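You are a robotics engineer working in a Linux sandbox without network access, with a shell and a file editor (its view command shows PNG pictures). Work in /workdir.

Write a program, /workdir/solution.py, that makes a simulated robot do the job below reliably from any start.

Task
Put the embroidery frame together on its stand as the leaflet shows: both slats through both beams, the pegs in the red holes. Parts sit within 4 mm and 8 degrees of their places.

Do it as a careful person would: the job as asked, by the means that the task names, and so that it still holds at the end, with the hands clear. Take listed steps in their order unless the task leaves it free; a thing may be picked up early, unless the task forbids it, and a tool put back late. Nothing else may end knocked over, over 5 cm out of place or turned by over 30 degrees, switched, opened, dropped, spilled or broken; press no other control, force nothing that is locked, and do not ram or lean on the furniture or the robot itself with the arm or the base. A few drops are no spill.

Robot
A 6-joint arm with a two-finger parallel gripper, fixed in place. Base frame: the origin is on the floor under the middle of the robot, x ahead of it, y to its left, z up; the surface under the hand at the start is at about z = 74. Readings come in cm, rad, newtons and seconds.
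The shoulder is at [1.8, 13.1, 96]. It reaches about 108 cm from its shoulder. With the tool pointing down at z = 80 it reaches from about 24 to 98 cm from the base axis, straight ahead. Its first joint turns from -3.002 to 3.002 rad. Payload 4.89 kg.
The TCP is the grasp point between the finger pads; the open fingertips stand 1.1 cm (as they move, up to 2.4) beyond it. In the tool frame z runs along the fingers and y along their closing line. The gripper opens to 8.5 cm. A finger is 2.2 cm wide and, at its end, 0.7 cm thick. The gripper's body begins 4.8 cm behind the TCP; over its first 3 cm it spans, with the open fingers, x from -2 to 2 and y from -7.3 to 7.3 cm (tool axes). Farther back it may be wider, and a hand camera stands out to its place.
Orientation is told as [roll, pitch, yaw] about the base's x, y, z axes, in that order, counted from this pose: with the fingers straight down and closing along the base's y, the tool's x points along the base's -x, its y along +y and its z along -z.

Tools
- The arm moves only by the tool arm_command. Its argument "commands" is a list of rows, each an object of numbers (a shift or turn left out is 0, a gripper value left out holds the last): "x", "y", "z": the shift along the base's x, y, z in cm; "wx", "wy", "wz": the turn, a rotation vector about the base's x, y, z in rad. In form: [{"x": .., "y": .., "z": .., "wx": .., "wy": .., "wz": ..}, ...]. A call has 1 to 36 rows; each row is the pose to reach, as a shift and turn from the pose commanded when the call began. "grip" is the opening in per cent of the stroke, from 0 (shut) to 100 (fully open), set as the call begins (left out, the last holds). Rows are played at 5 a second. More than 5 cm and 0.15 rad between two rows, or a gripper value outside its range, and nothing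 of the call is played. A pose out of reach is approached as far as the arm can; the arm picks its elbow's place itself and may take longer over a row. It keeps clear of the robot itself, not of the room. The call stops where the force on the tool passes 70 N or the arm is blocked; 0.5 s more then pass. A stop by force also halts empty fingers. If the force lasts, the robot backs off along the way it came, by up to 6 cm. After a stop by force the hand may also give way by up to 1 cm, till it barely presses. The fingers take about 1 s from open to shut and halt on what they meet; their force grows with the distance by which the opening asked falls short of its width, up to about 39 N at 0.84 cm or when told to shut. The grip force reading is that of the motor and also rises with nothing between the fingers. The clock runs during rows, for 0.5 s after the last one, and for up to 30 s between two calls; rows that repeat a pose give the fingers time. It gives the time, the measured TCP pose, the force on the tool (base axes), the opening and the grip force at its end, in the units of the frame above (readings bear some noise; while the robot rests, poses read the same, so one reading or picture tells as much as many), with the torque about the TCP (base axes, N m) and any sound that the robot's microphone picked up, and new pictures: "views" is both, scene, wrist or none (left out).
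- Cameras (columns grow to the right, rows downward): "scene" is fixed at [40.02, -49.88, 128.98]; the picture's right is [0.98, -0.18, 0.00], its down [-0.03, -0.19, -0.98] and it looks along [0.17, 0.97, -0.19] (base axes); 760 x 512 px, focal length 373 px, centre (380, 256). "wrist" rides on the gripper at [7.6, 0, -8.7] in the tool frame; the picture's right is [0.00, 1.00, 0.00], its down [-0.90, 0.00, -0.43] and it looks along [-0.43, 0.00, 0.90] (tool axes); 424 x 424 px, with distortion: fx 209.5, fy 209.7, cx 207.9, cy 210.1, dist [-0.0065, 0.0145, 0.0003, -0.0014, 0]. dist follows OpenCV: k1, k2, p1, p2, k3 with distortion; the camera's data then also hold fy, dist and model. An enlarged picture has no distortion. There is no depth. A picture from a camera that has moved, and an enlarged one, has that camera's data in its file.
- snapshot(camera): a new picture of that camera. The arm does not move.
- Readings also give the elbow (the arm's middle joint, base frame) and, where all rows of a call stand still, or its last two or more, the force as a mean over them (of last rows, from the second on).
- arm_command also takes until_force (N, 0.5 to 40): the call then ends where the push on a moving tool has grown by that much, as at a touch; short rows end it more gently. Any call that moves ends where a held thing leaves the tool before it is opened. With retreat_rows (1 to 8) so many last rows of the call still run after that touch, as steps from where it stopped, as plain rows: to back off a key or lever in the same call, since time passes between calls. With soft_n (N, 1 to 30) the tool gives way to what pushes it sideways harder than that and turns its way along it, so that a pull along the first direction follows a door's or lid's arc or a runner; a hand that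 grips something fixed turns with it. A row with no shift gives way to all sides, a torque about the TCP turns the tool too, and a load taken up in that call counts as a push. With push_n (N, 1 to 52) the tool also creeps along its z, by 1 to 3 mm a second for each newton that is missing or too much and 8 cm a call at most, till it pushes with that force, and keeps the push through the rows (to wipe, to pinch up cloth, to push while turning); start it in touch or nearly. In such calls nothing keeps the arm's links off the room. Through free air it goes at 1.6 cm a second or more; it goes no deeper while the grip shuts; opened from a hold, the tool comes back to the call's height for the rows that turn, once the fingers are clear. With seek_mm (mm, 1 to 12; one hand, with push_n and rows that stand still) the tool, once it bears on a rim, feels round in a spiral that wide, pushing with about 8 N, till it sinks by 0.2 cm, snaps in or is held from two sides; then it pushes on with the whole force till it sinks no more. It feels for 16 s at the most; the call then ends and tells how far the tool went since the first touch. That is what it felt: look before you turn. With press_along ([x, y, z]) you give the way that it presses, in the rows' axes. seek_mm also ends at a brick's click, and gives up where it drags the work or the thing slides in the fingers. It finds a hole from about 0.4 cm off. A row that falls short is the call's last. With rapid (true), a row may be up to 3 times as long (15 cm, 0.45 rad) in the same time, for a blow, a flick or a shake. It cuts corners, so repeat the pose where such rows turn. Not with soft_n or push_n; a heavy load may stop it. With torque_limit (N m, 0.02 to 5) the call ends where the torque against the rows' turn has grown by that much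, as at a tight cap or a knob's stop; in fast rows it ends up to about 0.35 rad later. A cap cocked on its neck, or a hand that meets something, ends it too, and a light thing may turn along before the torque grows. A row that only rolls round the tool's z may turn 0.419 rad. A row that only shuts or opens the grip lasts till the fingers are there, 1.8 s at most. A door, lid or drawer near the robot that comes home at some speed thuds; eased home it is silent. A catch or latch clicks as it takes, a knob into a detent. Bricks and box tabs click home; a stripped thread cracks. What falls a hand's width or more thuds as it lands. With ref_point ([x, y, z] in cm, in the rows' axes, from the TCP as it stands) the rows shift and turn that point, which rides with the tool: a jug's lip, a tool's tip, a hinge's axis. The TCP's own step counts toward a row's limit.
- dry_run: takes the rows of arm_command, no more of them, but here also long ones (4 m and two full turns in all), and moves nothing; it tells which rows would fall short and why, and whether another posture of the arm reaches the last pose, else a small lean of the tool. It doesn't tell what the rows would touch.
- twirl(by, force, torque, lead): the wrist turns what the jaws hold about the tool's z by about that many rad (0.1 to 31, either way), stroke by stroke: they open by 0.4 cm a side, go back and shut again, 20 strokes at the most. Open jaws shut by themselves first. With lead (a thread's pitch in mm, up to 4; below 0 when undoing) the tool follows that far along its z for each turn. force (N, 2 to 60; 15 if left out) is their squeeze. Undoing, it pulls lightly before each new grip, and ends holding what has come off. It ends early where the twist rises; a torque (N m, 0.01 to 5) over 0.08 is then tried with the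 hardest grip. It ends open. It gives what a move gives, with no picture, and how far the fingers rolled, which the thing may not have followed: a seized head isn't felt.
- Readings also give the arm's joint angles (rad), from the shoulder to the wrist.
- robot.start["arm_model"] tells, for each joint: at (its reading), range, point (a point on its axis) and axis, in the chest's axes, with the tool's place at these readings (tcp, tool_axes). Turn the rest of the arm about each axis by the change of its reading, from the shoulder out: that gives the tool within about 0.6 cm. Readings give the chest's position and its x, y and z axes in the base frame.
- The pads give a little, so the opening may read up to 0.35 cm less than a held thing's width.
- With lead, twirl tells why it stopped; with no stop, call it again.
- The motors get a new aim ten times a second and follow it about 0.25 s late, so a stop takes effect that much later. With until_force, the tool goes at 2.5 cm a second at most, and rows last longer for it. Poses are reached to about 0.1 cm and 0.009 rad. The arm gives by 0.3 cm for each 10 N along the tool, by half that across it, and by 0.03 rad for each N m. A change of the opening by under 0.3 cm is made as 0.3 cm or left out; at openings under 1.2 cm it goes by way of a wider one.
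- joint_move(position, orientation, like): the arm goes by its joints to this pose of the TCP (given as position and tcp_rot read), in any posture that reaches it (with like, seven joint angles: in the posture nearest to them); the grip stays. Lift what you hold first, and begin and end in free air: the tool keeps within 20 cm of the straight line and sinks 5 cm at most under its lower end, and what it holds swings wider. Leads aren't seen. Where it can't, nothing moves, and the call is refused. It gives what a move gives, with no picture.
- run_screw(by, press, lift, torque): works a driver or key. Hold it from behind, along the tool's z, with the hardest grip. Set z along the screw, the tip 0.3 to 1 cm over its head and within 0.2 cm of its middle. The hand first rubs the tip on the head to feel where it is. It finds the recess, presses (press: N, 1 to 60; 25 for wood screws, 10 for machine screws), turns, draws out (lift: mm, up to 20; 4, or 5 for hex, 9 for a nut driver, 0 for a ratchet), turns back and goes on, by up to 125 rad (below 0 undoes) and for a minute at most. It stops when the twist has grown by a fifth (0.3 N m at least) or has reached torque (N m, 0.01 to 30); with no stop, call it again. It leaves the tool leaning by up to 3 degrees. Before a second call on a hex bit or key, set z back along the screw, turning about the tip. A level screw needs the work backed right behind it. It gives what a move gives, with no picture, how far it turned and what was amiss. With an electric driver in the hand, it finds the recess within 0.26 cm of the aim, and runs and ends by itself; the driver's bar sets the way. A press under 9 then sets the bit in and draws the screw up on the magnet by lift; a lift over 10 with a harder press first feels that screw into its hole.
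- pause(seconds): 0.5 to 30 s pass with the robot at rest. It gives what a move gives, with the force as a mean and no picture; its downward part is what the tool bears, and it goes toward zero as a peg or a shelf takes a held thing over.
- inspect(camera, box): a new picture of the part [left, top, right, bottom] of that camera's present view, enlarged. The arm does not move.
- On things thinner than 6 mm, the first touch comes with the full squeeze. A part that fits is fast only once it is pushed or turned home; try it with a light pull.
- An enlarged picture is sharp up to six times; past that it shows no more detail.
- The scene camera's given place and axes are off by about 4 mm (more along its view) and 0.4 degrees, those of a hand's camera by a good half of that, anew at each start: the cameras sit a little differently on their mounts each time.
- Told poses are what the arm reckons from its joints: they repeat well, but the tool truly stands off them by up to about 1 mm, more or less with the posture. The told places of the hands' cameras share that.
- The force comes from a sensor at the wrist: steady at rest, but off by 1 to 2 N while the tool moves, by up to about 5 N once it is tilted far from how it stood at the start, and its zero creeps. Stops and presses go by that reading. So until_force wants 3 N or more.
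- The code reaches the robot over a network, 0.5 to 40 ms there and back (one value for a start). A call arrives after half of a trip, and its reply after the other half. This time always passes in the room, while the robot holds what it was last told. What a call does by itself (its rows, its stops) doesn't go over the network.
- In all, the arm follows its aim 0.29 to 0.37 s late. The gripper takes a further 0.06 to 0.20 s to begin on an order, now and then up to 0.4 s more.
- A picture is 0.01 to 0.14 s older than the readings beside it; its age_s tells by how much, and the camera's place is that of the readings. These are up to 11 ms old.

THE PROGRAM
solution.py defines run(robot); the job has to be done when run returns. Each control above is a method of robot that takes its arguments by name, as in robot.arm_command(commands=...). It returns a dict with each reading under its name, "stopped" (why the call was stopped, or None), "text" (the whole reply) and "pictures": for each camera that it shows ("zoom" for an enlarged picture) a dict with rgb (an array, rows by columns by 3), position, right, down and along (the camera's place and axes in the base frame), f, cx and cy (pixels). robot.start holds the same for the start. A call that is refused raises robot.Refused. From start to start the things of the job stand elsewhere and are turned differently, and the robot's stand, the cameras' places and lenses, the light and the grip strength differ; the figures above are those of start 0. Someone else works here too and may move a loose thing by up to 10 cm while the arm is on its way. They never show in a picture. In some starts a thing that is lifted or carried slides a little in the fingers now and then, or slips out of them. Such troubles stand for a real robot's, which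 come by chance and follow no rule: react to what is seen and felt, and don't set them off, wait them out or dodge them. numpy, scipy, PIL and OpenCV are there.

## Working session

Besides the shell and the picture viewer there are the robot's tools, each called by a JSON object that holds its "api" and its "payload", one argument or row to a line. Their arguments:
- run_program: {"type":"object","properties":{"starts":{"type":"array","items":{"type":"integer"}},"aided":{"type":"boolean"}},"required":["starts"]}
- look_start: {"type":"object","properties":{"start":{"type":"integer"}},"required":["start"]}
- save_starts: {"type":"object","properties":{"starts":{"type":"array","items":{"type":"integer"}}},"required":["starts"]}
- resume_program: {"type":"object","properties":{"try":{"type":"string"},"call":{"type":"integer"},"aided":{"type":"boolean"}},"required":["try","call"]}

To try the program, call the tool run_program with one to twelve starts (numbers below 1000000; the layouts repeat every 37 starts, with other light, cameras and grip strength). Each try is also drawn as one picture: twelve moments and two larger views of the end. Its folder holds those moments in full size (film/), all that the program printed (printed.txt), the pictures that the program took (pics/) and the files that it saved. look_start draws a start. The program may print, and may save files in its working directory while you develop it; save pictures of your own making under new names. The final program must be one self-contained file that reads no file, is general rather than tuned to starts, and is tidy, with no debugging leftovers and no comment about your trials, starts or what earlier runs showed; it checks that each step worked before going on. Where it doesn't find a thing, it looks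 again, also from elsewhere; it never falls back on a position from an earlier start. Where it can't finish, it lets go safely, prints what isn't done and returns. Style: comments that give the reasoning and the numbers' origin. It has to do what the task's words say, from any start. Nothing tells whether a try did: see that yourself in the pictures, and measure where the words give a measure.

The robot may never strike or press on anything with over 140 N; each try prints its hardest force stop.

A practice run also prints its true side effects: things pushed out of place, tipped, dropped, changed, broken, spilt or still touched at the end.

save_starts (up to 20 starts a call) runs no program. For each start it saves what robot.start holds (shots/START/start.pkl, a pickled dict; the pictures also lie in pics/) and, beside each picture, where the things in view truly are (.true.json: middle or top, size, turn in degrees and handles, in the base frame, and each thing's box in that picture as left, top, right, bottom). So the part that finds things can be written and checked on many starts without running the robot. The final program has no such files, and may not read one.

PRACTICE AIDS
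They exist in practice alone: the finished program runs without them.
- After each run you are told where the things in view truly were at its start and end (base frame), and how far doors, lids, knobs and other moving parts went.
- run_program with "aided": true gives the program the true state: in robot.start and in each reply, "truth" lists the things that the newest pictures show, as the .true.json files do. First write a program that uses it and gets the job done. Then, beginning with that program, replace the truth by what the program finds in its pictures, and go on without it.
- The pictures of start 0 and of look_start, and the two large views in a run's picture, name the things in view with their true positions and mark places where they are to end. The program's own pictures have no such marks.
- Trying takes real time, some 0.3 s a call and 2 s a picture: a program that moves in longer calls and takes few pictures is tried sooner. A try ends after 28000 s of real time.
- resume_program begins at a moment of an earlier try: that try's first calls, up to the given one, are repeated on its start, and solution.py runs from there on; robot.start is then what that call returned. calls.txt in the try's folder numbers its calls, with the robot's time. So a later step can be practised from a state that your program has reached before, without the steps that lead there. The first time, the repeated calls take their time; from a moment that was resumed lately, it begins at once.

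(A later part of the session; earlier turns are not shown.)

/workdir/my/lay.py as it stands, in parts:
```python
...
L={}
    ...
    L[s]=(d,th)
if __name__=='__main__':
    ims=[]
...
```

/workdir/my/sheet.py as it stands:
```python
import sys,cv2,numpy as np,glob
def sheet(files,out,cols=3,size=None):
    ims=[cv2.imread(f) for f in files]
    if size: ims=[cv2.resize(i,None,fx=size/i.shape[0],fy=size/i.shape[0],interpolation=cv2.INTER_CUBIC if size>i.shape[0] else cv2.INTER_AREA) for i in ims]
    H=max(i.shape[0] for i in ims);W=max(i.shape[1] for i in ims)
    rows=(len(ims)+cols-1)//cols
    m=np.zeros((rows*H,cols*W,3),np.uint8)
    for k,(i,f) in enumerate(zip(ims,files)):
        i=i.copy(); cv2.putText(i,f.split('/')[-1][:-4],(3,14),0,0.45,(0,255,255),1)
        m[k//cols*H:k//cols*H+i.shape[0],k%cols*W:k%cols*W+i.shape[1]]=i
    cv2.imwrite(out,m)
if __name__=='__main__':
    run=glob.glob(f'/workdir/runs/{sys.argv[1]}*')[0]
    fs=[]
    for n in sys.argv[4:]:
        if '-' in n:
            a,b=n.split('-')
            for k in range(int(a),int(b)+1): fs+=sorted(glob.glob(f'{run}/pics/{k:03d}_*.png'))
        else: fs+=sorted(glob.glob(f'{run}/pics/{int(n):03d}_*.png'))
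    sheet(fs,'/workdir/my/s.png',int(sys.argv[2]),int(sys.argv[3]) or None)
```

View /workdir/my/l1.png

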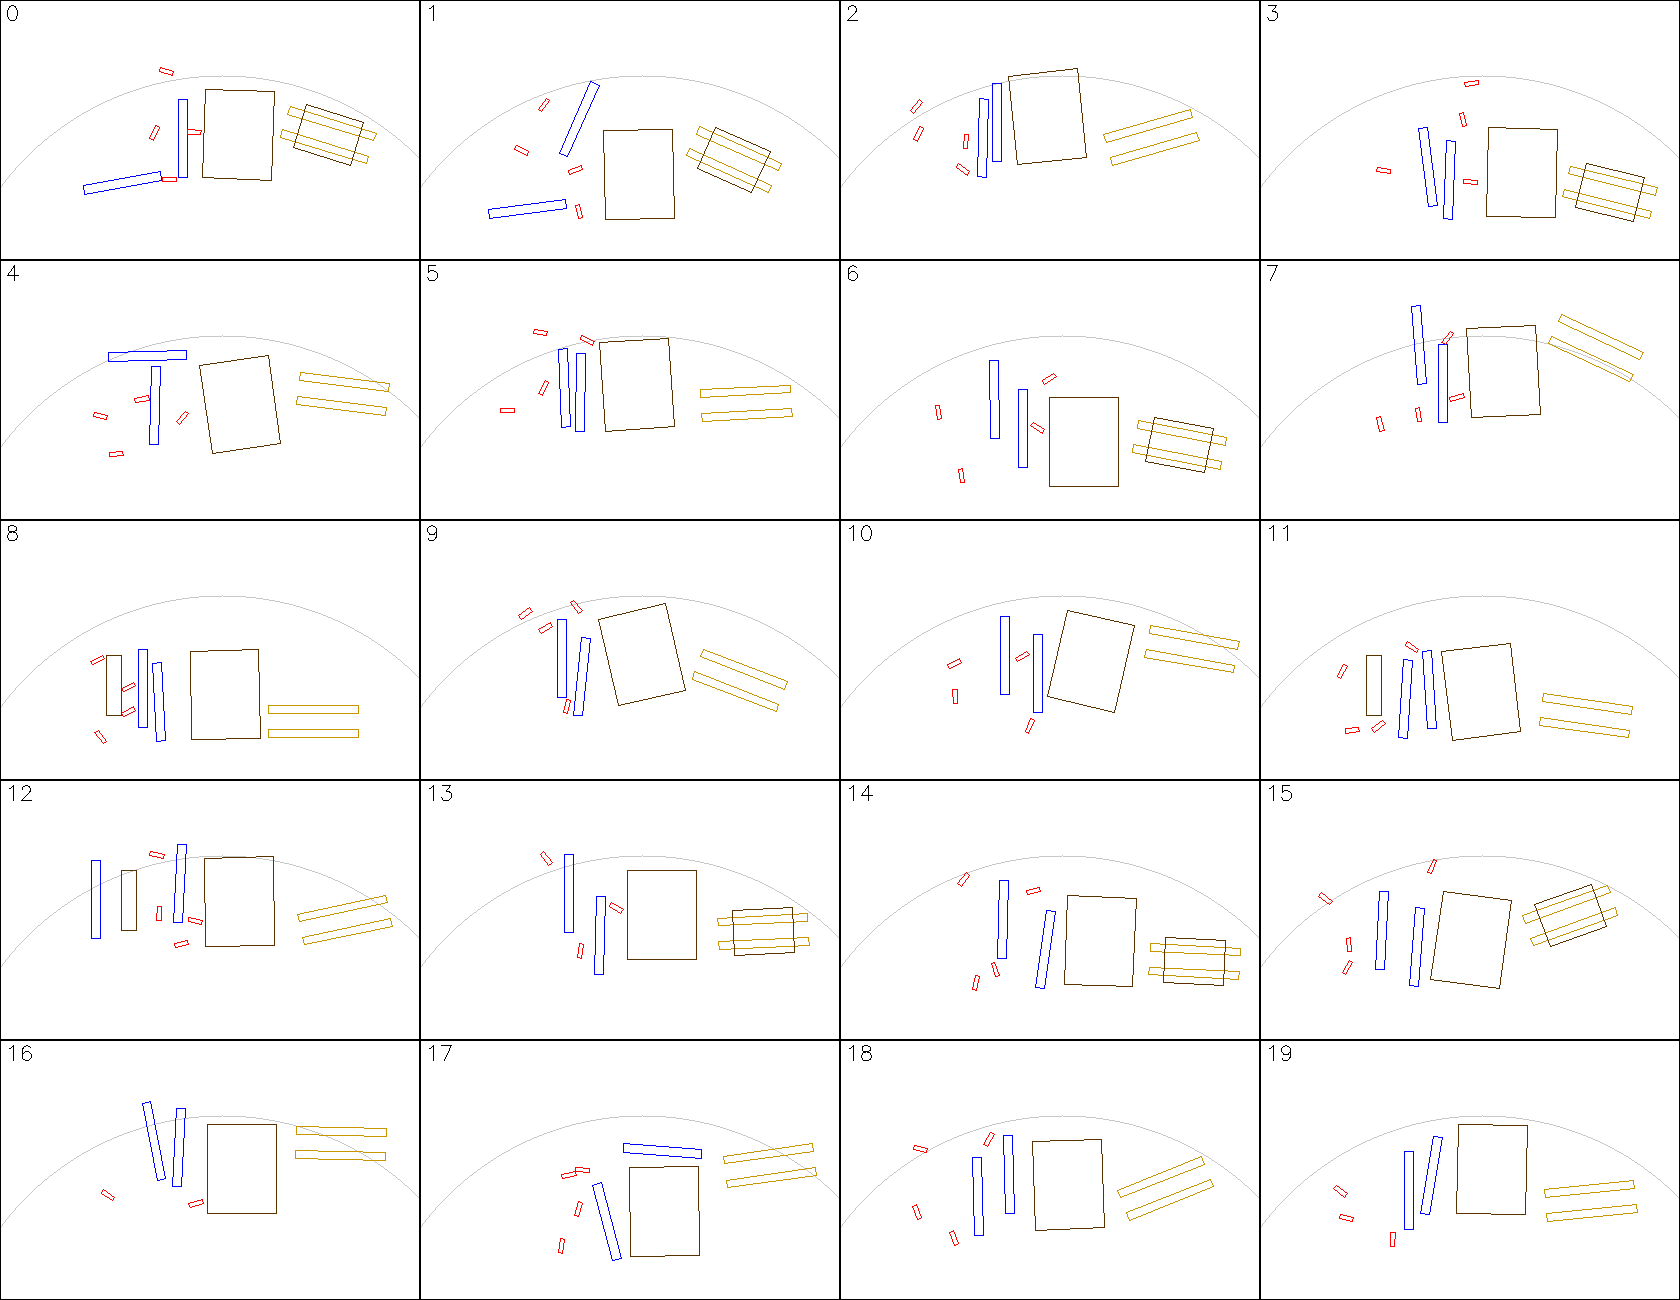

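View /workdir/my/l2.png

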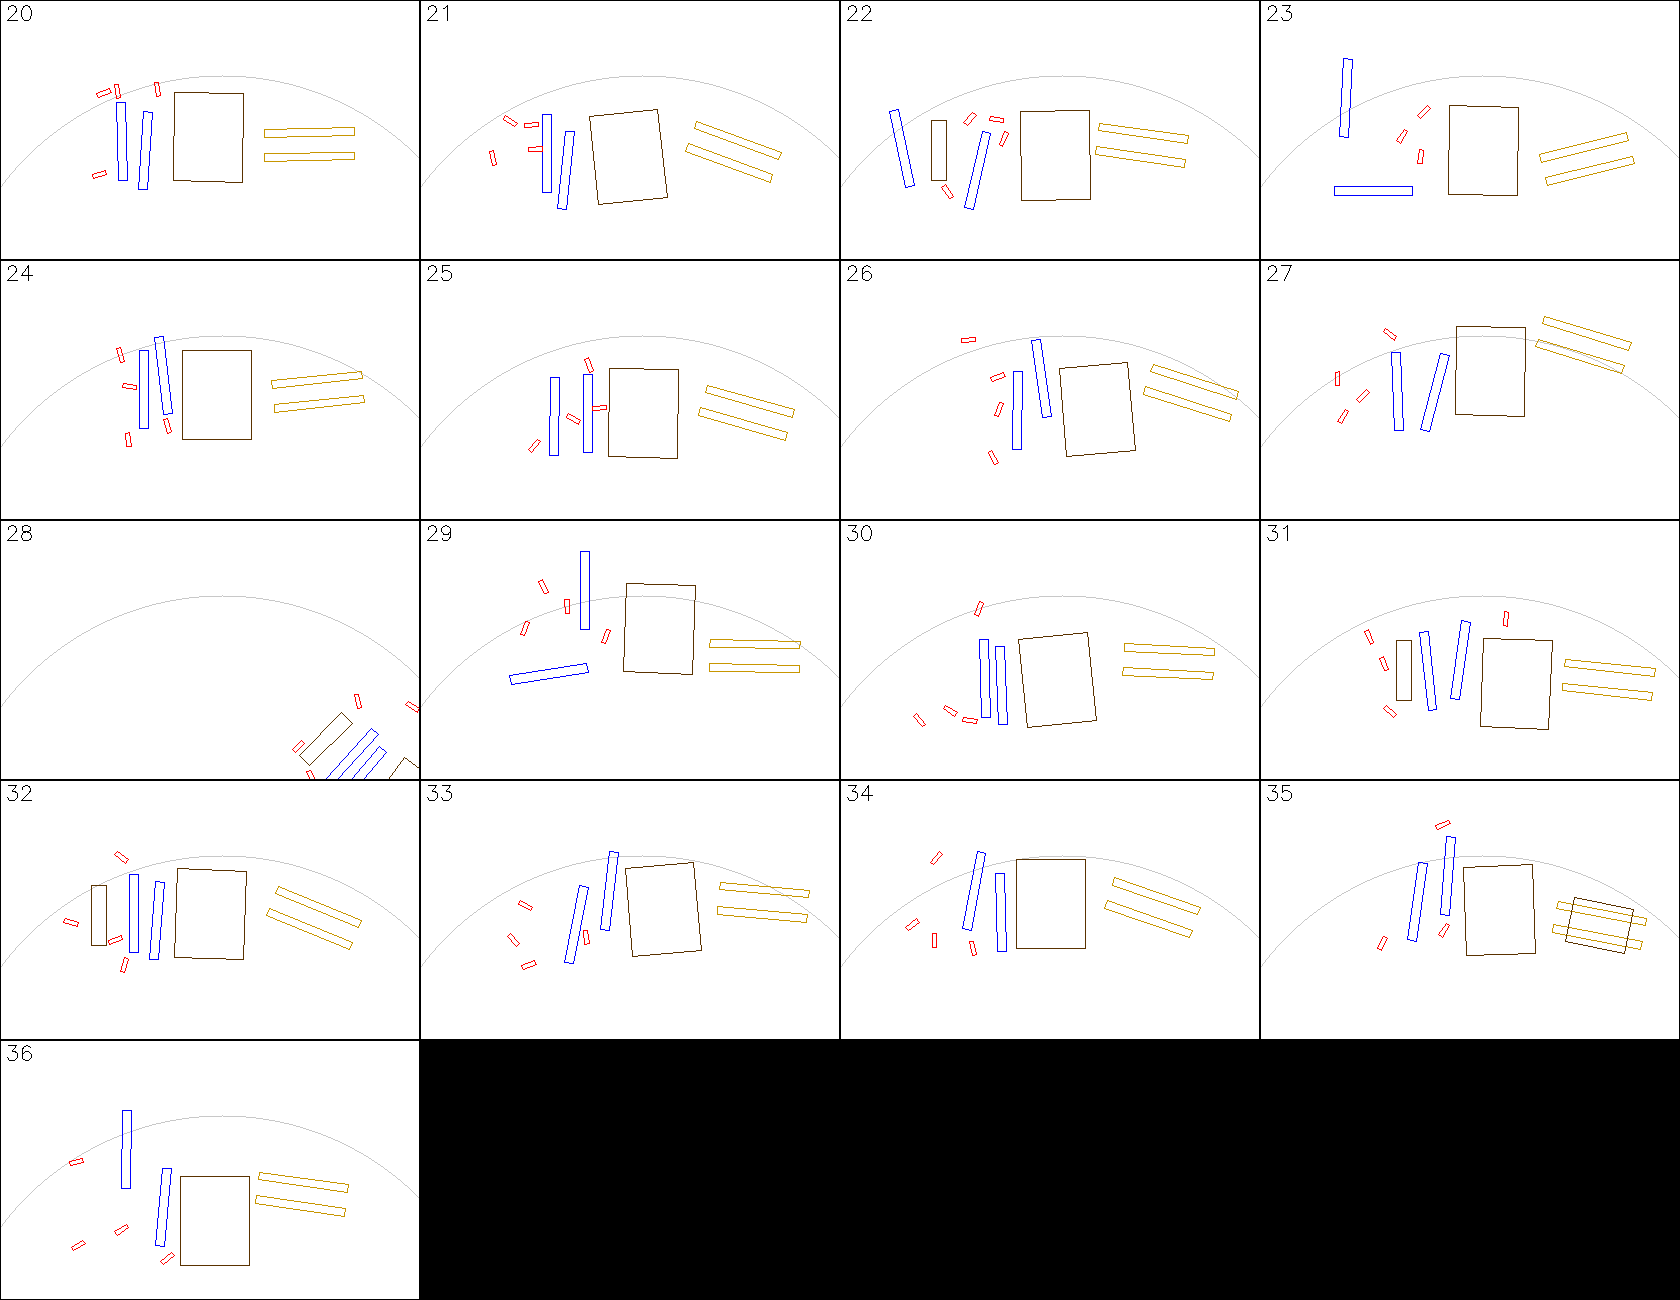

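```bash
cd /workdir; python3 -c "
import sys; sys.path.insert(0,'my')
from sheet import sheet
sheet([f'shots/{s}/pics/000_scene.png' for s in (7,17,21,27,28,29,23,35,16)],'my/s.png',3,380)
from lay import L
for s in (21,28): 
    print(L[s][0]['pictures']['scene']['position'])
    for t in L[s][1]: print(t)
"
```

```text
[  5.05  64.98 128.89]
{'name': 'frame stand', 'centre': [48.6, 49.4, 76.6], 'size': [23.0, 29.6, 5.2], 'yaw': -39.0, 'tilt': 0, 'foot_top_z': [74.0, 79.2], 'box': [289, 119, 465, 253]}
{'name': 'frame beam', 'centre': [30.9, 60.9, 75.6], 'size': [3.0, 26.0, 3.2], 'yaw': -51.0, 'tilt': 0, 'foot_top_z': [74.0, 77.2], 'box': [287, 232, 424, 322]}
{'name': 'frame beam', 'centre': [30.4, 69.4, 75.6], 'size': [3.0, 26.0, 3.2], 'yaw': -45.0, 'tilt': 0, 'foot_top_z': [74.0, 77.2], 'box': [235, 254, 379, 335]}
{'name': 'frame slat', 'centre': [71.0, 24.2, 76.3], 'size': [30.0, 2.6, 0.8], 'yaw': -65.0, 'tilt': 0, 'foot_top_z': [75.9, 76.7], 'box': [401, 59, 487, 120]}
{'name': 'frame slat', 'centre': [78.3, 27.5, 76.3], 'size': [30.0, 2.6, 0.8], 'yaw': -65.0, 'tilt': 0, 'foot_top_z': [75.9, 76.7], 'box': [377, 46, 463, 103]}
{'name': 'frame peg', 'centre': [16.5, 81.0, 74.7], 'size': [1.4, 1.4, 4.6], 'yaw': -121.0, 'tilt': 90, 'foot_top_z': [74.0, 75.4], 'box': [243, 387, 260, 421]}
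{'name': 'frame peg', 'centre': [33.3, 79.8, 74.7], 'size': [1.4, 1.4, 4.6], 'yaw': -42.0, 'tilt': 90, 'foot_top_z': [74.0, 75.4], 'box': [231, 294, 257, 308]}
{'name': 'frame peg', 'centre': [29.2, 85.7, 76.7], 'size': [1.4, 1.4, 4.6], 'yaw': 104.0, 'tilt': 3, 'foot_top_z': [74.3, 79.0], 'box': [194, 323, 213, 336]}
{'name': 'frame peg', 'centre': [28.6, 73.1, 74.7], 'size': [1.4, 1.4, 4.6], 'yaw': -43.0, 'tilt': 90, 'foot_top_z': [74.0, 75.4], 'box': [276, 306, 302, 320]}
[ 22.06 -49.95 144.9 ]
{'name': 'frame stand', 'centre': [63.3, -29.5, 76.6], 'size': [23.0, 29.6, 5.2], 'yaw': 100.0, 'tilt': 0, 'foot_top_z': [74.0, 79.2], 'box': [341, 216, 466, 341]}
{'name': 'frame beam', 'centre': [59.8, -9.9, 75.6], 'size': [3.0, 26.0, 3.2], 'yaw': -85.0, 'tilt': 0, 'foot_top_z': [74.0, 77.2], 'box': [307, 213, 370, 287]}
{'name': 'frame beam', 'centre': [62.1, -3.5, 75.6], 'size': [3.0, 26.0, 3.2], 'yaw': -87.0, 'tilt': 0, 'foot_top_z': [74.0, 77.2], 'box': [294, 200, 359, 268]}
{'name': 'frame slat', 'centre': [49.9, -61.0, 76.3], 'size': [30.0, 2.6, 0.8], 'yaw': -97.0, 'tilt': 0, 'foot_top_z': [75.9, 76.7], 'box': [438, 339, 572, 450]}
{'name': 'frame slat', 'centre': [57.9, -61.9, 76.3], 'size': [30.0, 2.6, 0.8], 'yaw': -97.0, 'tilt': 0, 'foot_top_z': [75.9, 76.7], 'box': [458, 315, 588, 416]}
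{'name': 'frame peg', 'centre': [49.4, 1.4, 74.7], 'size': [1.4, 1.4, 4.6], 'yaw': 71.0, 'tilt': 90, 'foot_top_z': [74.0, 75.4], 'box': [279, 249, 295, 259]}
{'name': 'frame peg', 'centre': [78.2, 8.4, 74.7], 'size': [1.4, 1.4, 4.6], 'yaw': 55.0, 'tilt': 90, 'foot_top_z': [74.0, 75.4], 'box': [328, 184, 342, 190]}
{'name': 'frame peg', 'centre': [53.5, 11.8, 74.7], 'size': [1.4, 1.4, 4.6], 'yaw': 0.0, 'tilt': 90, 'foot_top_z': [73.9, 75.5], 'box': [265, 224, 275, 232]}
{'name': 'frame peg', 'centre': [89.8, -5.8, 74.7], 'size': [1.4, 1.4, 4.6], 'yaw': 103.0, 'tilt': 90, 'foot_top_z': [74.0, 75.4], 'box': [387, 180, 394, 191]}
{'name': 'peg block', 'centre': [61.6, 7.0, 75.0], 'size': [5.0, 20.0, 2.0], 'yaw': -90.0, 'tilt': 0, 'foot_top_z': [74.0, 76.0], 'box': [271, 195, 331, 245]}
```

View /workdir/my/s.png

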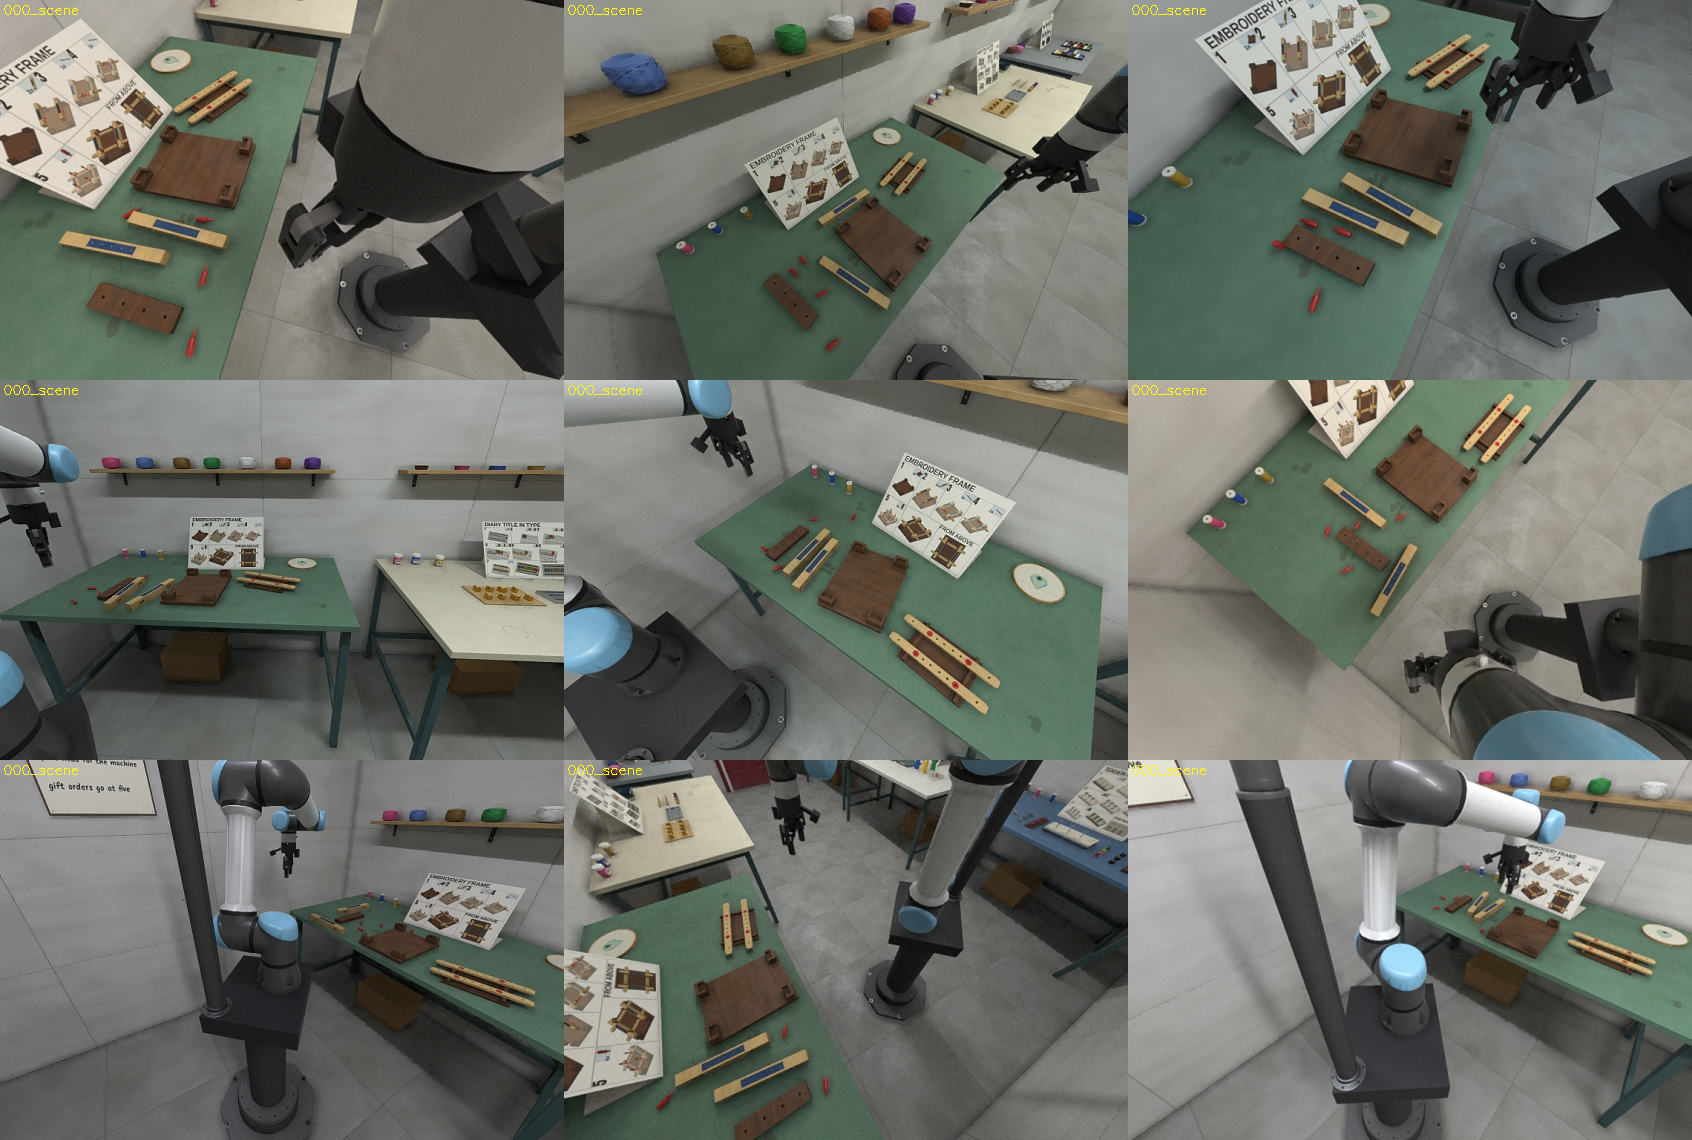

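```bash
cd /workdir; cat > my/base.py <<'E'
import numpy as np, cv2, pickle
from scipy.spatial.transform import Rotation as Rot
R0=np.diag([-1.,1,-1]); Z=np.array([0,0,1.])
def rot(v): return Rot.from_rotvec(v).as_matrix()
def rv(R): return Rot.from_matrix(R).as_rotvec()
def Rz(a): return rot([0,0,a])
def Ry(a): return rot([0,a,0])
def Rx(a): return rot([a,0,0])
def unit(v): v=np.array(v,float); return v/np.linalg.norm(v)
def hv(a): return np.array([np.cos(a),np.sin(a),0])
def toolR(yaw,pitch=0): return Rz(yaw)@Ry(pitch)@R0
def readR(r): return Rot.from_euler('xyz',r['tcp_rot']).as_matrix()@R0
CAM=np.array([7.6,0,-8.7]); ALONG=unit([-0.43,0,0.903])
def ik(p,R):
    z=R[:,2]; W=p-24.2*z-[6,0,96]; r=np.hypot(*W[:2])
    q1=np.arctan2(W[1],W[0])-np.arcsin(13.4/r); u=hv(q1); n=np.cross(Z,u)
    f=unit(z-(z@n)*n); e=np.cross(f,n); P=W-10*e; a,b=P@u,P[2]; D=np.hypot(a,b)
    c=(D*D-42.5**2-39.2**2)/(2*42.5*39.2); q4=np.arccos(np.clip(c,-1,1))
    q2=np.arctan2(a,b)-np.arctan2(39.2*np.sin(q4),42.5+39.2*np.cos(q4))
    q5=q2+q4+np.pi/2-np.arctan2(e@u,e[2]); q6=np.pi/2-np.arcsin(z@n)
    q7=np.arctan2(np.cross(-e,R[:,0])@z,-e@R[:,0])
    return np.array([q1,q2,0,q4,q5,q6,q7]),81.7-D
class A:
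    def __init__(s,robot):
        s.rb=robot; s.r=robot.start; s.p=np.array(s.r['position']); s.R=readR(s.r); s.log=[]
    def meas(s): return np.array(s.r['position']),readR(s.r)
    def go(s,p,R=None,step=4.0,hold=1,quiet=False,**kw):
        R=s.R if R is None else R
        p=np.array(p,float); d=p-s.p; w=rv(R@s.R.T)
        if ik(p,R)[1]<0.2: print('UNREACHABLE',p,ik(p,R)); return None
        n=max(1,int(np.ceil(max(np.linalg.norm(d)/step,np.linalg.norm(w)/0.13))))
        rows=[dict(zip(('x','y','z','wx','wy','wz'),map(float,np.r_[d,w]*(i+1)/n))) for i in range(n)]
        rows+= [rows[-1]]*min(hold,36-n)
        s.r=s.rb.arm_command(commands=rows,**kw)
        pm,Rm=s.meas()
        if not quiet: print('go',np.round(p,2),'err',np.round(pm-p,2),np.round(rv(Rm@R.T),4),s.r['stopped'],s.r['contact_force'],s.r['torque'],s.r['finger_gap'],s.r['finger_force'])
        if s.r['stopped'] or 'out of reach' in s.r['text']: s.p,s.R=pm,Rm; print(s.r['text'])
        else: s.p,s.R=p,R
        return s.r
    def turn(s,p,R):
        # keep the last joint inside its range
        q0=ik(s.p,s.R)[0][6]; q1=ik(np.array(p,float),R)[0][6]
        if abs(q1-q0)>2.5:
            pm=(s.p+p)/2; Rm=s.R@Rz((q1-q0)/2); s.go(pm,Rm,hold=0,quiet=True)
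        return s.go(p,R)
    def view(s,target,yaw,pitch,dist):
        R=toolR(yaw,pitch)
        return s.turn(np.array(target)-R@ALONG*dist-R@CAM,R)
    def viewd(s,target,d,spin,dist):
        # camera looks along d, spun about it
        R=toolR(spin,0.4445); d=unit(d); ax=np.cross(-Z,d); R=rot(ax/max(1e-9,np.linalg.norm(ax))*np.arccos(-d[2]))@R
        return s.turn(np.array(target)-d*dist-R@CAM,R)
    def zoom(s,target,z,name=None):
        c=s.p+s.R@CAM; v=s.R.T@(np.array(target)-c)
        X=np.array([v[1],v@[-0.903,0,-0.43],v@[-0.43,0,0.903]])
        u=208+209.5*X[0]/X[2]; w=210+209.5*X[1]/X[2]; h=212/z
        u=np.clip(u,h,424-h); w=np.clip(w,h,424-h)
        r=s.rb.inspect(camera='wrist',box=[int(u-h),int(w-h),int(u+h),int(w+h)])
        r['arm']={k:v for k,v in s.r.items() if k not in('pictures','truth')}
        s.log.append((name,r)); return r
    def scene(s,target,z,name=None):
        c=s.rb.start['pictures']['scene'] if 'scene' in s.rb.start.get('pictures',{}) else s.rb.snapshot(camera='scene')['pictures']['scene']
        v=np.array(target)-c['position']; u=c['cx']+c['f']*(v@c['right'])/(v@c['along']); w=c['cy']+c['f']*(v@c['down'])/(v@c['along'])
        a,b=380/z,256/z; u=np.clip(u,a,760-a); w=np.clip(w,b,512-b)
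        r=s.rb.inspect(camera='scene',box=[int(u-a),int(w-b),int(u+a),int(w+b)]); r['arm']={k:v for k,v in s.r.items() if k not in('pictures','truth')}; s.log.append((name,r)); return r
    def save(s,f='log.pkl'): pickle.dump(s.log,open(f,'wb'))
E
cat > my/e2.py <<'E'
def run(robot):
    a=A(robot); D=np.radians
    print(ik(a.p,a.R),a.r['joint angles'])
    s=np.array([72.9,11.9,76.7]); y=D(34)
    for k,(d,sp,dist) in enumerate([([0,0,-1],0,28),([0,0,-1],-1.57,28),([0,0,-1],1.57,28),([0,0,-1],2.7,28),([.6,0,-1],0,28),([0.1,.6,-1],1.5,28),([0.1,-.6,-1],-1.5,28),([0.4,0,-1],2.6,28),([0.3,0,-1],0,45)]):
        if a.viewd(s,d,sp+0.15,dist):
            print(np.round(ik(*a.meas())[0],3),a.r['joint angles']); a.zoom(s,dist/15,f'cal{k}')
    # settling and small corrections
    p=np.array([60,20,100.]); R=toolR(0.5); a.go(p,R,hold=0)
    for i in range(3):
        a.r=robot.pause(seconds=0.5); print(a.meas()[0]-p,np.round(rv(a.meas()[1]@R.T),4),a.r['contact_force'],a.r['torque'])
    for i in range(4):
        pm,Rm=a.meas(); a.go(a.p+p-pm,R@Rm.T@a.R,hold=1,quiet=True); print('corr',a.meas()[0]-p,np.round(rv(a.meas()[1]@R.T),4))
    for i in range(6): a.go(a.p+[0.03,0,0],Rz(0.001)@a.R)
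    for i in range(6): a.go(a.p-[0.03,0,0],Rz(-0.001)@a.R)
    # slat tip from the side
    s1=np.array([69.6,9.7,76.3]); e=hv(D(-56)); n=hv(D(34))
    a.go([50,5,100]); a.viewd(s1+14*e,n*1.0-Z*0.45,D(34),24); a.zoom(s1+14*e,6,'tipside')
    a.go([55,5,100]); a.viewd(s1+12.5*e,-Z,D(34),26); a.zoom(s1+12.5*e,6,'tiptop')
    st=np.array([51.2,35,76.6]); ex=hv(D(-45)); ey=hv(D(45))
    for k,(d,sp) in enumerate([([0,0,-1],45),(ey*.6-Z,45),(ex*.6-Z,-45),(-ex*.6-Z,135)]):
        a.viewd(st,d,D(sp),38); a.zoom(st,1.9,f'stand{k}')
        if k<3:
          for sx in (-1,1):
            for sy in (-1,1): a.zoom(st+sx*8.5*ex+sy*12.5*ey+[0,0,2],6,f'cr{k}_{sx}{sy}')
    b=np.array([40,66.2,75.6]); ex=hv(D(-44)); ey=hv(D(46))
    a.viewd(b,-Z,D(46),32); a.zoom(b,2.1,'beamtop')
    a.viewd(b-8.5*ey,ex-Z*.5,D(-44),24); a.zoom(b-8.5*ey-1.5*ex,6,'slotA');a.zoom(b-1.5*ex,1.3,'beamside')
    pg=np.array([23.9,76.4,74.7]); a.go([25,65,100]); a.viewd(pg,-Z,D(60),24); a.zoom(pg,6,'peg')
    a.go([50,10,100],toolR(0))
    for g in (100,50,35,16,0):
        a.go(a.p,grip=g,hold=6); a.zoom(a.p,1,f'g{g}'); a.scene(a.p+[0,0,4],6,f'sg{g}')
    a.save()
E
cat my/base.py my/e2.py > solution.py
```

```text
(no output)
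```

{"api": "run_program", "payload": {
  "starts": [6],
  "aided": true
}}

```text
start 6: the program ran to its end; ended at 118 s after 93 calls; force stops 0; side effects: none; picture: runs/006_start6/film.png
truly, at the start (base frame, cm): frame stand middle [51.2, 35.0, 76.6], turned -45.0 degrees; frame beam middle [40.0, 52.8, 75.6], turned -45.0 degrees; frame beam middle [40.0, 66.2, 75.6], turned -44.0 degrees; frame slat middle [69.6, 9.7, 76.3], turned -56.0 degrees; frame slat middle [76.3, 14.1, 76.3], turned -56.0 degrees; frame peg middle [57.9, 58.2, 74.7], turned 170.0 degrees; frame peg middle [23.9, 76.4, 74.7], turned 51.0 degrees; frame peg middle [14.3, 56.0, 74.7], turned 53.0 degrees; frame peg middle [43.6, 49.3, 74.7], turned -78.0 degrees; slat rest middle [72.9, 11.9, 74.9], turned -56.0 degrees
truly, at the end (base frame, cm): frame stand middle [51.2, 35.0, 76.6], turned -45.0 degrees; frame beam middle [40.0, 52.8, 75.6], turned -45.0 degrees; frame beam middle [40.0, 66.2, 75.6], turned -44.0 degrees; frame slat middle [69.6, 9.7, 76.3], turned -56.0 degrees; frame slat middle [76.3, 14.1, 76.3], turned -56.0 degrees; frame peg middle [57.9, 58.2, 74.7], turned 170.0 degrees; frame peg middle [23.9, 76.4, 74.7], turned 51.0 degrees; frame peg middle [14.3, 56.0, 74.7], turned 53.0 degrees; frame peg middle [43.6, 49.3, 74.7], turned -78.0 degrees; slat rest middle [72.9, 11.9, 74.9], turned -56.0 degrees
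e [-0.7, -0.1, -0.2] [0.01, -0.09, 0.01] 8.53 0.0
go [ 59.99  19.95 100.06] err [-0.06 -0.01 -0.07] [ 0.0008  0.0027 -0.003 ] None [-0.1, -0.1, 0.0] [0.01, -0.02, 0.01] 8.53 0.1
go [ 50.   5. 100.] err [-0.04  0.01 -0.04] [ 0.0026  0.0014 -0.003 ] None [-0.6, -0.1, -0.1] [0.01, -0.08, 0.01] 8.53 0.0
go [68.75 -7.76 84.43] err [-0.02  0.03 -0.03] [-0.0049  0.0032 -0.0053] None [-0.8, 1.4, 1.6] [-0.22, 0.0, -0.12] 8.53 0.1
go [ 55.   5. 100.] err [-0.05 -0.01 -0.05] [ 0.0007 -0.0038 -0.0017] None [-0.1, 1.0, 1.5] [-0.18, 0.08, -0.06] 8.53 0.1
go [79.18  1.08 91.18] err [-0.02  0.02 -0.03] [-0.0029  0.0011  0.0015] None [-1.2, -0.4, -0.5] [0.03, -0.11, 0.0] 8.53 0.0
go [ 53.41  37.21 103.48] err [-0.03  0.01 -0.02] [-0.0018  0.0018 -0.0004] None [-0.7, -0.8, -0.9] [0.08, -0.03, -0.02] 8.53 0.0
go [ 43.31  27.11 101.25] err [-0.01  0.02 -0.04] [ 0.0008 -0.005  -0.0017] None [-0.5, 0.1, 0.1] [-0.01, -0.05, 0.01] 8.53 0.1
go [ 43.31  42.89 101.25] err [0.03 0.02 0.01] [-0.0043  0.0013  0.001 ] None [-0.5, -0.5, 0.5] [0.08, -0.07, 0.02] 8.53 0.0
go [ 59.09  27.11 101.25] err [-0.01  0.01 -0.05] [ 0.005  -0.002   0.0033] None [-0.4, -0.3, 0.4] [0.03, -0.05, 0.0] 8.53 0.1
UNREACHABLE [42.16762532 68.44464173 96.47736614] (array([0.8977492 , 1.23960925, 0.        , 0.        , 0.79685747,
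       1.53003961, 0.08572365]), np.float64(-0.13524527360954153))
go [26.81 67.12 84.15] err [-0.04 -0.02  0.03] [0.0018 0.0019 0.0019] None [-1.6, -0.6, -0.7] [0.03, -0.22, 0.15] 8.53 0.1
go [ 25.  65. 100.] err [-0.06 -0.06  0.04] [0.0032 0.0033 0.0029] None [-1.0, -0.5, -1.5] [-0.05, -0.2, 0.1] 8.53 0.1
UNREACHABLE [25.4602096  79.1023623  87.57736614] (array([1.15090432, 1.35679983, 0.        , 0.        , 0.91438771,
       1.52626692, 0.09369115]), np.float64(-1.679068967091382))
go [ 50.  10. 100.] err [ 0.02 -0.04  0.01] [-0.002  0.     0.   ] None [-0.5, 0.6, 0.9] [-0.09, -0.07, 0.0] 8.53 0.1
go [ 50.  10. 100.] err [ 0.   -0.01  0.  ] [-0.002  0.     0.   ] None [-0.6, 0.6, 0.8] [-0.1, -0.08, 0.0] 8.53 0.0
go [ 50.  10. 100.] err [ 0.   -0.01  0.  ] [-0.002  0.     0.   ] None [-0.5, 0.7, 1.0] [-0.11, -0.06, -0.01] 4.25 0.1
go [ 50.  10. 100.] err [ 0.   -0.01  0.  ] [-0.002  0.     0.   ] None [-0.6, 0.8, 0.9] [-0.13, -0.08, 0.0] 2.94 0.0
go [ 50.  10. 100.] err [ 0.   -0.01  0.  ] [-0.002  0.     0.   ] None [-0.5, 0.6, 0.9] [-0.1, -0.06, 0.0] 1.36 0.1
go [ 50.  10. 100.] err [ 0.   -0.01  0.  ] [-0.002  0.     0.   ] None [-0.8, 0.7, 0.8] [-0.12, -0.1, 0.01] 0.0 31.5
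```

```bash
cd /workdir; cat runs/006*/printed.txt | cut -c1-200
```

```text
(array([0.15605899, 0.02287248, 0.        , 1.8196834 , 1.84089104,
       1.56850978, 0.15605908]), np.float64(31.479152789087287)) [0.157, 0.023, 0.0, 1.82, 1.841, 1.569, 0.157]
go [75.99 12.37 93.58] err [-0.03 -0.02 -0.06] [-0.0001  0.0005 -0.005 ] None [-0.8, -0.1, 0.0] [0.02, -0.09, -0.02] 8.53 0.2
[ 0.006  0.864  0.     0.809  1.231  1.631 -0.126] [0.005, 0.864, 0.0, 0.808, 1.23, 1.632, -0.126]
go [73.37  8.81 93.58] err [-0.01 -0.01 -0.03] [0.0019 0.0039 0.0017] None [0.0, 0.7, 1.4] [-0.15, -0.03, 0.01] 8.53 0.0
[-0.217  0.539  0.     1.434  1.799  1.157  1.165] [-0.218, 0.539, 0.0, 1.435, 1.799, 1.157, 1.166]
go [72.44 14.99 93.58] err [-0.06  0.01  0.02] [-0.0002 -0.0019 -0.0011] None [-1.2, -1.2, -1.0] [0.11, -0.15, 0.09] 8.53 0.1
[ 0.178  0.562  0.     1.44   1.989  2.016 -1.537] [0.178, 0.564, 0.0, 1.438, 1.988, 2.016, -1.536]
go [69.91 12.8  93.58] err [-0.01  0.07  0.01] [-0.0019  0.      0.0011] None [-1.2, -0.4, 0.1] [0.05, -0.15, 0.07] 8.53 0.2
[ 0.046  0.357  0.     1.888  2.668  1.715 -2.837] [0.045, 0.358, 0.0, 1.888, 2.669, 1.716, -2.836]
go [66.86 12.37 92.76] err [-0.01  0.    0.01] [ 0.0007 -0.0033 -0.0029] None [-0.2, -0.1, -0.6] [0.01, -0.04, 0.02] 8.53 0.1
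[ 0.009  0.357  0.     1.751  2.211  1.636 -0.124] [0.009, 0.358, 0.0, 1.751, 2.211, 1.635, -0.124]
go [71.14  5.92 92.69] err [ 0.   -0.01 -0.08] [ 0.003   0.0007 -0.0017] None [0.0, 0.8, 0.9] [-0.13, 0.01, 0.0] 8.53 0.1
[-0.159  0.409  0.     1.682  2.196  1.456 -1.773] [-0.159, 0.41, 0.0, 1.681, 2.196, 1.456, -1.772]
go [72.07 17.95 92.74] err [-0.04  0.05 -0.06] [ 0.      0.001  -0.0009] None [-0.6, -0.7, 0.2] [0.1, -0.1, 0.03] 8.53 0.1
[0.106 0.544 0.    1.432 1.956 1.674 1.465] [0.106, 0.545, 0.0, 1.431, 1.957, 1.676, 1.464]
go [63.95 13.09 91.3 ] err [-0.05 -0.01 -0.04] [ 0.0043 -0.0032 -0.0026] None [-0.9, 0.0, 0.7] [0.01, -0.02, 0.05] 8.53 0.0
[ 0.087  0.393  0.     2.249  3.427  1.797 -2.717] [0.087, 0.393, 0.0, 2.248, 3.424, 1.798, -2.716]
go [ 66.12  12.37 110.04] err [-0.06  0.02 -0.04] [-0.0036  0.0005  0.0035] None [-0.1, 0.0, -0.7] [0.0, 0.02, -0.01] 8.53 0.0
[ 0.01   0.353  0.     1.231  1.434  1.638 -0.129] [0.01, 0.353, 0.0, 1.23, 1.435, 1.637, -0.129]
go [ 60.  20. 100.] err [-0.07  0.07 -0.02] [-0.0035 -0.0019 -0.002 ] None [0.1, -0.3, -0.3] [0.05, 0.0, 0.02] 8.53 0.0
[-0.06  0.05 -0.03] [-0.0018 -0.001  -0.002 ] [-0.1, -0.7, -0.3] [0.09, -0.02, 0.02]
[-0.06  0.05 -0.03] [-0.0018 -0.001  -0.002 ] [-0.2, -0.7, -0.3] [0.09, -0.04, 0.02]
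[-0.06  0.05 -0.03] [-0.0018 -0.001  -0.002 ] [-0.1, -0.5, -0.4] [0.07, -0.03, 0.02]
corr [ 0.01 -0.07 -0.01] [-0.0018 -0.001  -0.002 ]
corr [ 0.03  0.04 -0.01] [-0.0018 -0.001   0.006 ]
corr [ 0.03  0.03 -0.01] [ 0.0068 -0.002  -0.002 ]
corr [-0.05 -0.05 -0.02] [ 0.0002  0.0081 -0.003 ]
go [ 60.02  19.95 100.06] err [-0.07 -0.   -0.08] [ 0.0017  0.0032 -0.004 ] None [-1.0, -0.5, -0.2] [0.08, -0.16, 0.01] 8.53 0.1
go [ 60.05  19.95 100.06] err [ 0.01 -0.02 -0.08] [ 0.0017  0.0032 -0.005 ] None [-1.0, -0.7, 0.0] [0.1, -0.14, 0.0] 8.53 0.0
go [ 60.08  19.95 100.06] err [-0.03 -0.02 -0.08] [ 0.0017  0.0032 -0.006 ] None [-1.2, -0.8, -0.1] [0.1, -0.16, 0.0] 8.53 0.1
go [ 60.11  19.95 100.06] err [-0.06 -0.02 -0.08] [0.0017 0.0032 0.002 ] None [-0.7, -0.5, 0.1] [0.07, -0.1, 0.0] 8.53 0.2
go [ 60.14  19.95 100.06] err [ 0.01 -0.01 -0.09] [0.0017 0.0032 0.001 ] None [-0.8, -0.2, -0.5] [0.02, -0.11, 0.0] 8.53 0.1
go [ 60.17  19.95 100.06] err [-0.03 -0.01 -0.09] [0.0017 0.0032 0.    ] None [-0.7, -0.2, -0.3] [0.03, -0.09, 0.01] 8.53 0.1
go [ 60.14  19.95 100.06] err [-0.   -0.01 -0.09] [0.0017 0.0032 0.001 ] None [-0.8, -0.1, -0.3] [0.0, -0.12, 0.01] 8.53 0.0
go [ 60.11  19.95 100.06] err [ 0.03 -0.01 -0.09] [0.0017 0.0032 0.002 ] None [-0.8, -0.2, -0.5] [0.02, -0.12, 0.0] 8.53 0.0
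go [ 60.08  19.95 100.06] err [-0.03 -0.02 -0.07] [0.0017 0.0032 0.003 ] None [-0.7, 0.0, 0.0] [0.0, -0.1, 0.01] 8.53 0.0
go [ 60.05  19.95 100.06] err [-0.   -0.02 -0.07] [0.0017 0.0032 0.004 ] None [-0.6, -0.1, 0.0] [0.0, -0.08, 0.0] 8.53 0.1
go [ 60.02  19.95 100.06] err [ 0.04 -0.02 -0.07] [0.0017 0.0032 0.005 ] None [-0.7, -0.1, -0.2] [0.01, -0.09, 0.01] 8.53 0.0
go [ 59.99  19.95 100.06] err [-0.06 -0.01 -0.07] [ 0.0008  0.0027 -0.003 ] None [-0.1, -0.1, 0.0] [0.01, -0.02, 0.01] 8.53 0.1
go [ 50.   5. 100.] err [-0.04  0.01 -0.04] [ 0.0026  0.0014 -0.003 ] None [-0.6, -0.1, -0.1] [0.01, -0.08, 0.01] 8.53 0.0
go [68.75 -7.76 84.43] err [-0.02  0.03 -0.03] [-0.0049  0.0032 -0.0053] None [-0.8, 1.4, 1.6] [-0.22, 0.0, -0.12] 8.53 0.1
go [ 55.   5. 100.] err [-0.05 -0.01 -0.05] [ 0.0007 -0.0038 -0.0017] None [-0.1, 1.0, 1.5] [-0.18, 0.08, -0.06] 8.53 0.1
go [79.18  1.08 91.18] err [-0.02  0.02 -0.03] [-0.0029  0.0011  0.0015] None [-1.2, -0.4, -0.5] [0.03, -0.11, 0.0] 8.53 0.0
go [ 53.41  37.21 103.48] err [-0.03  0.01 -0.02] [-0.0018  0.0018 -0.0004] None [-0.7, -0.8, -0.9] [0.08, -0.03, -0.02] 8.53 0.0
go [ 43.31  27.11 101.25] err [-0.01  0.02 -0.04] [ 0.0008 -0.005  -0.0017] None [-0.5, 0.1, 0.1] [-0.01, -0.05, 0.01] 8.53 0.1
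go [ 43.31  42.89 101.25] err [0.03 0.02 0.01] [-0.0043  0.0013  0.001 ] None [-0.5, -0.5, 0.5] [0.08, -0.07, 0.02] 8.53 0.0
go [ 59.09  27.11 101.25] err [-0.01  0.01 -0.05] [ 0.005  -0.002   0.0033] None [-0.4, -0.3, 0.4] [0.03, -0.05, 0.0] 8.53 0.1
UNREACHABLE [42.16762532 68.44464173 96.47736614] (array([0.8977492 , 1.23960925, 0.        , 0.        , 0.79685747,
       1.53003961, 0.08572365]), np.float64(-0.13524527360954153))
go [26.81 67.12 84.15] err [-0.04 -0.02  0.03] [0.0018 0.0019 0.0019] None [-1.6, -0.6, -0.7] [0.03, -0.22, 0.15] 8.53 0.1
go [ 25.  65. 100.] err [-0.06 -0.06  0.04] [0.0032 0.0033 0.0029] None [-1.0, -0.5, -1.5] [-0.05, -0.2, 0.1] 8.53 0.1
UNREACHABLE [25.4602096  79.1023623  87.57736614] (array([1.15090432, 1.35679983, 0.        , 0.        , 0.91438771,
       1.52626692, 0.09369115]), np.float64(-1.679068967091382))
go [ 50.  10. 100.] err [ 0.02 -0.04  0.01] [-0.002  0.     0.   ] None [-0.5, 0.6, 0.9] [-0.09, -0.07, 0.0] 8.53 0.1
go [ 50.  10. 100.] err [ 0.   -0.01  0.  ] [-0.002  0.     0.   ] None [-0.6, 0.6, 0.8] [-0.1, -0.08, 0.0] 8.53 0.0
go [ 50.  10. 100.] err [ 0.   -0.01  0.  ] [-0.002  0.     0.   ] None [-0.5, 0.7, 1.0] [-0.11, -0.06, -0.01] 4.25 0.1
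go [ 50.  10. 100.] err [ 0.   -0.01  0.  ] [-0.002  0.     0.   ] None [-0.6, 0.8, 0.9] [-0.13, -0.08, 0.0] 2.94 0.0
go [ 50.  10. 100.] err [ 0.   -0.01  0.  ] [-0.002  0.     0.   ] None [-0.5, 0.6, 0.9] [-0.1, -0.06, 0.0] 1.36 0.1
go [ 50.  10. 100.] err [ 0.   -0.01  0.  ] [-0.002  0.     0.   ] None [-0.8, 0.7, 0.8] [-0.12, -0.1, 0.01] 0.0 31.5
```

```bash
cd /workdir; cat > my/lg.py <<'E'
import pickle,glob,cv2,numpy as np,sys
def load(run): return pickle.load(open(glob.glob(f'/workdir/runs/{run}*')[0]+'/log.pkl','rb'))
def pic(r): return list(r['pictures'].values())[0]
def show(ims,names,cols=3,out='/workdir/my/s.png',gain=1):
    H=max(i.shape[0] for i in ims);W=max(i.shape[1] for i in ims); rows=(len(ims)+cols-1)//cols
    m=np.zeros((rows*H,cols*W,3),np.uint8)
    for k,(i,f) in enumerate(zip(ims,names)):
        i=np.clip(i*float(gain),0,255).astype(np.uint8); cv2.putText(i,str(f),(3,14),0,0.5,(255,255,0),1)
        m[k//cols*H:k//cols*H+i.shape[0],k%cols*W:k%cols*W+i.shape[1]]=i
    cv2.imwrite(out,m[...,::-1])
if __name__=='__main__':
    L=load(sys.argv[1]); names=sys.argv[3:]
    sel=[(n,r) for n,r in L if any(n.startswith(x) for x in names)]
    show([pic(r)['rgb'] for n,r in sel],[n for n,r in sel],int(sys.argv[2]))
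E
python3 my/lg.py 006 4 cal tip slotA beamside stand1; cp my/s.png my/s1.png; python3 my/lg.py 006 3 g100 g35 g16 g0 sg35 sg0
```

```text
(no output)
```

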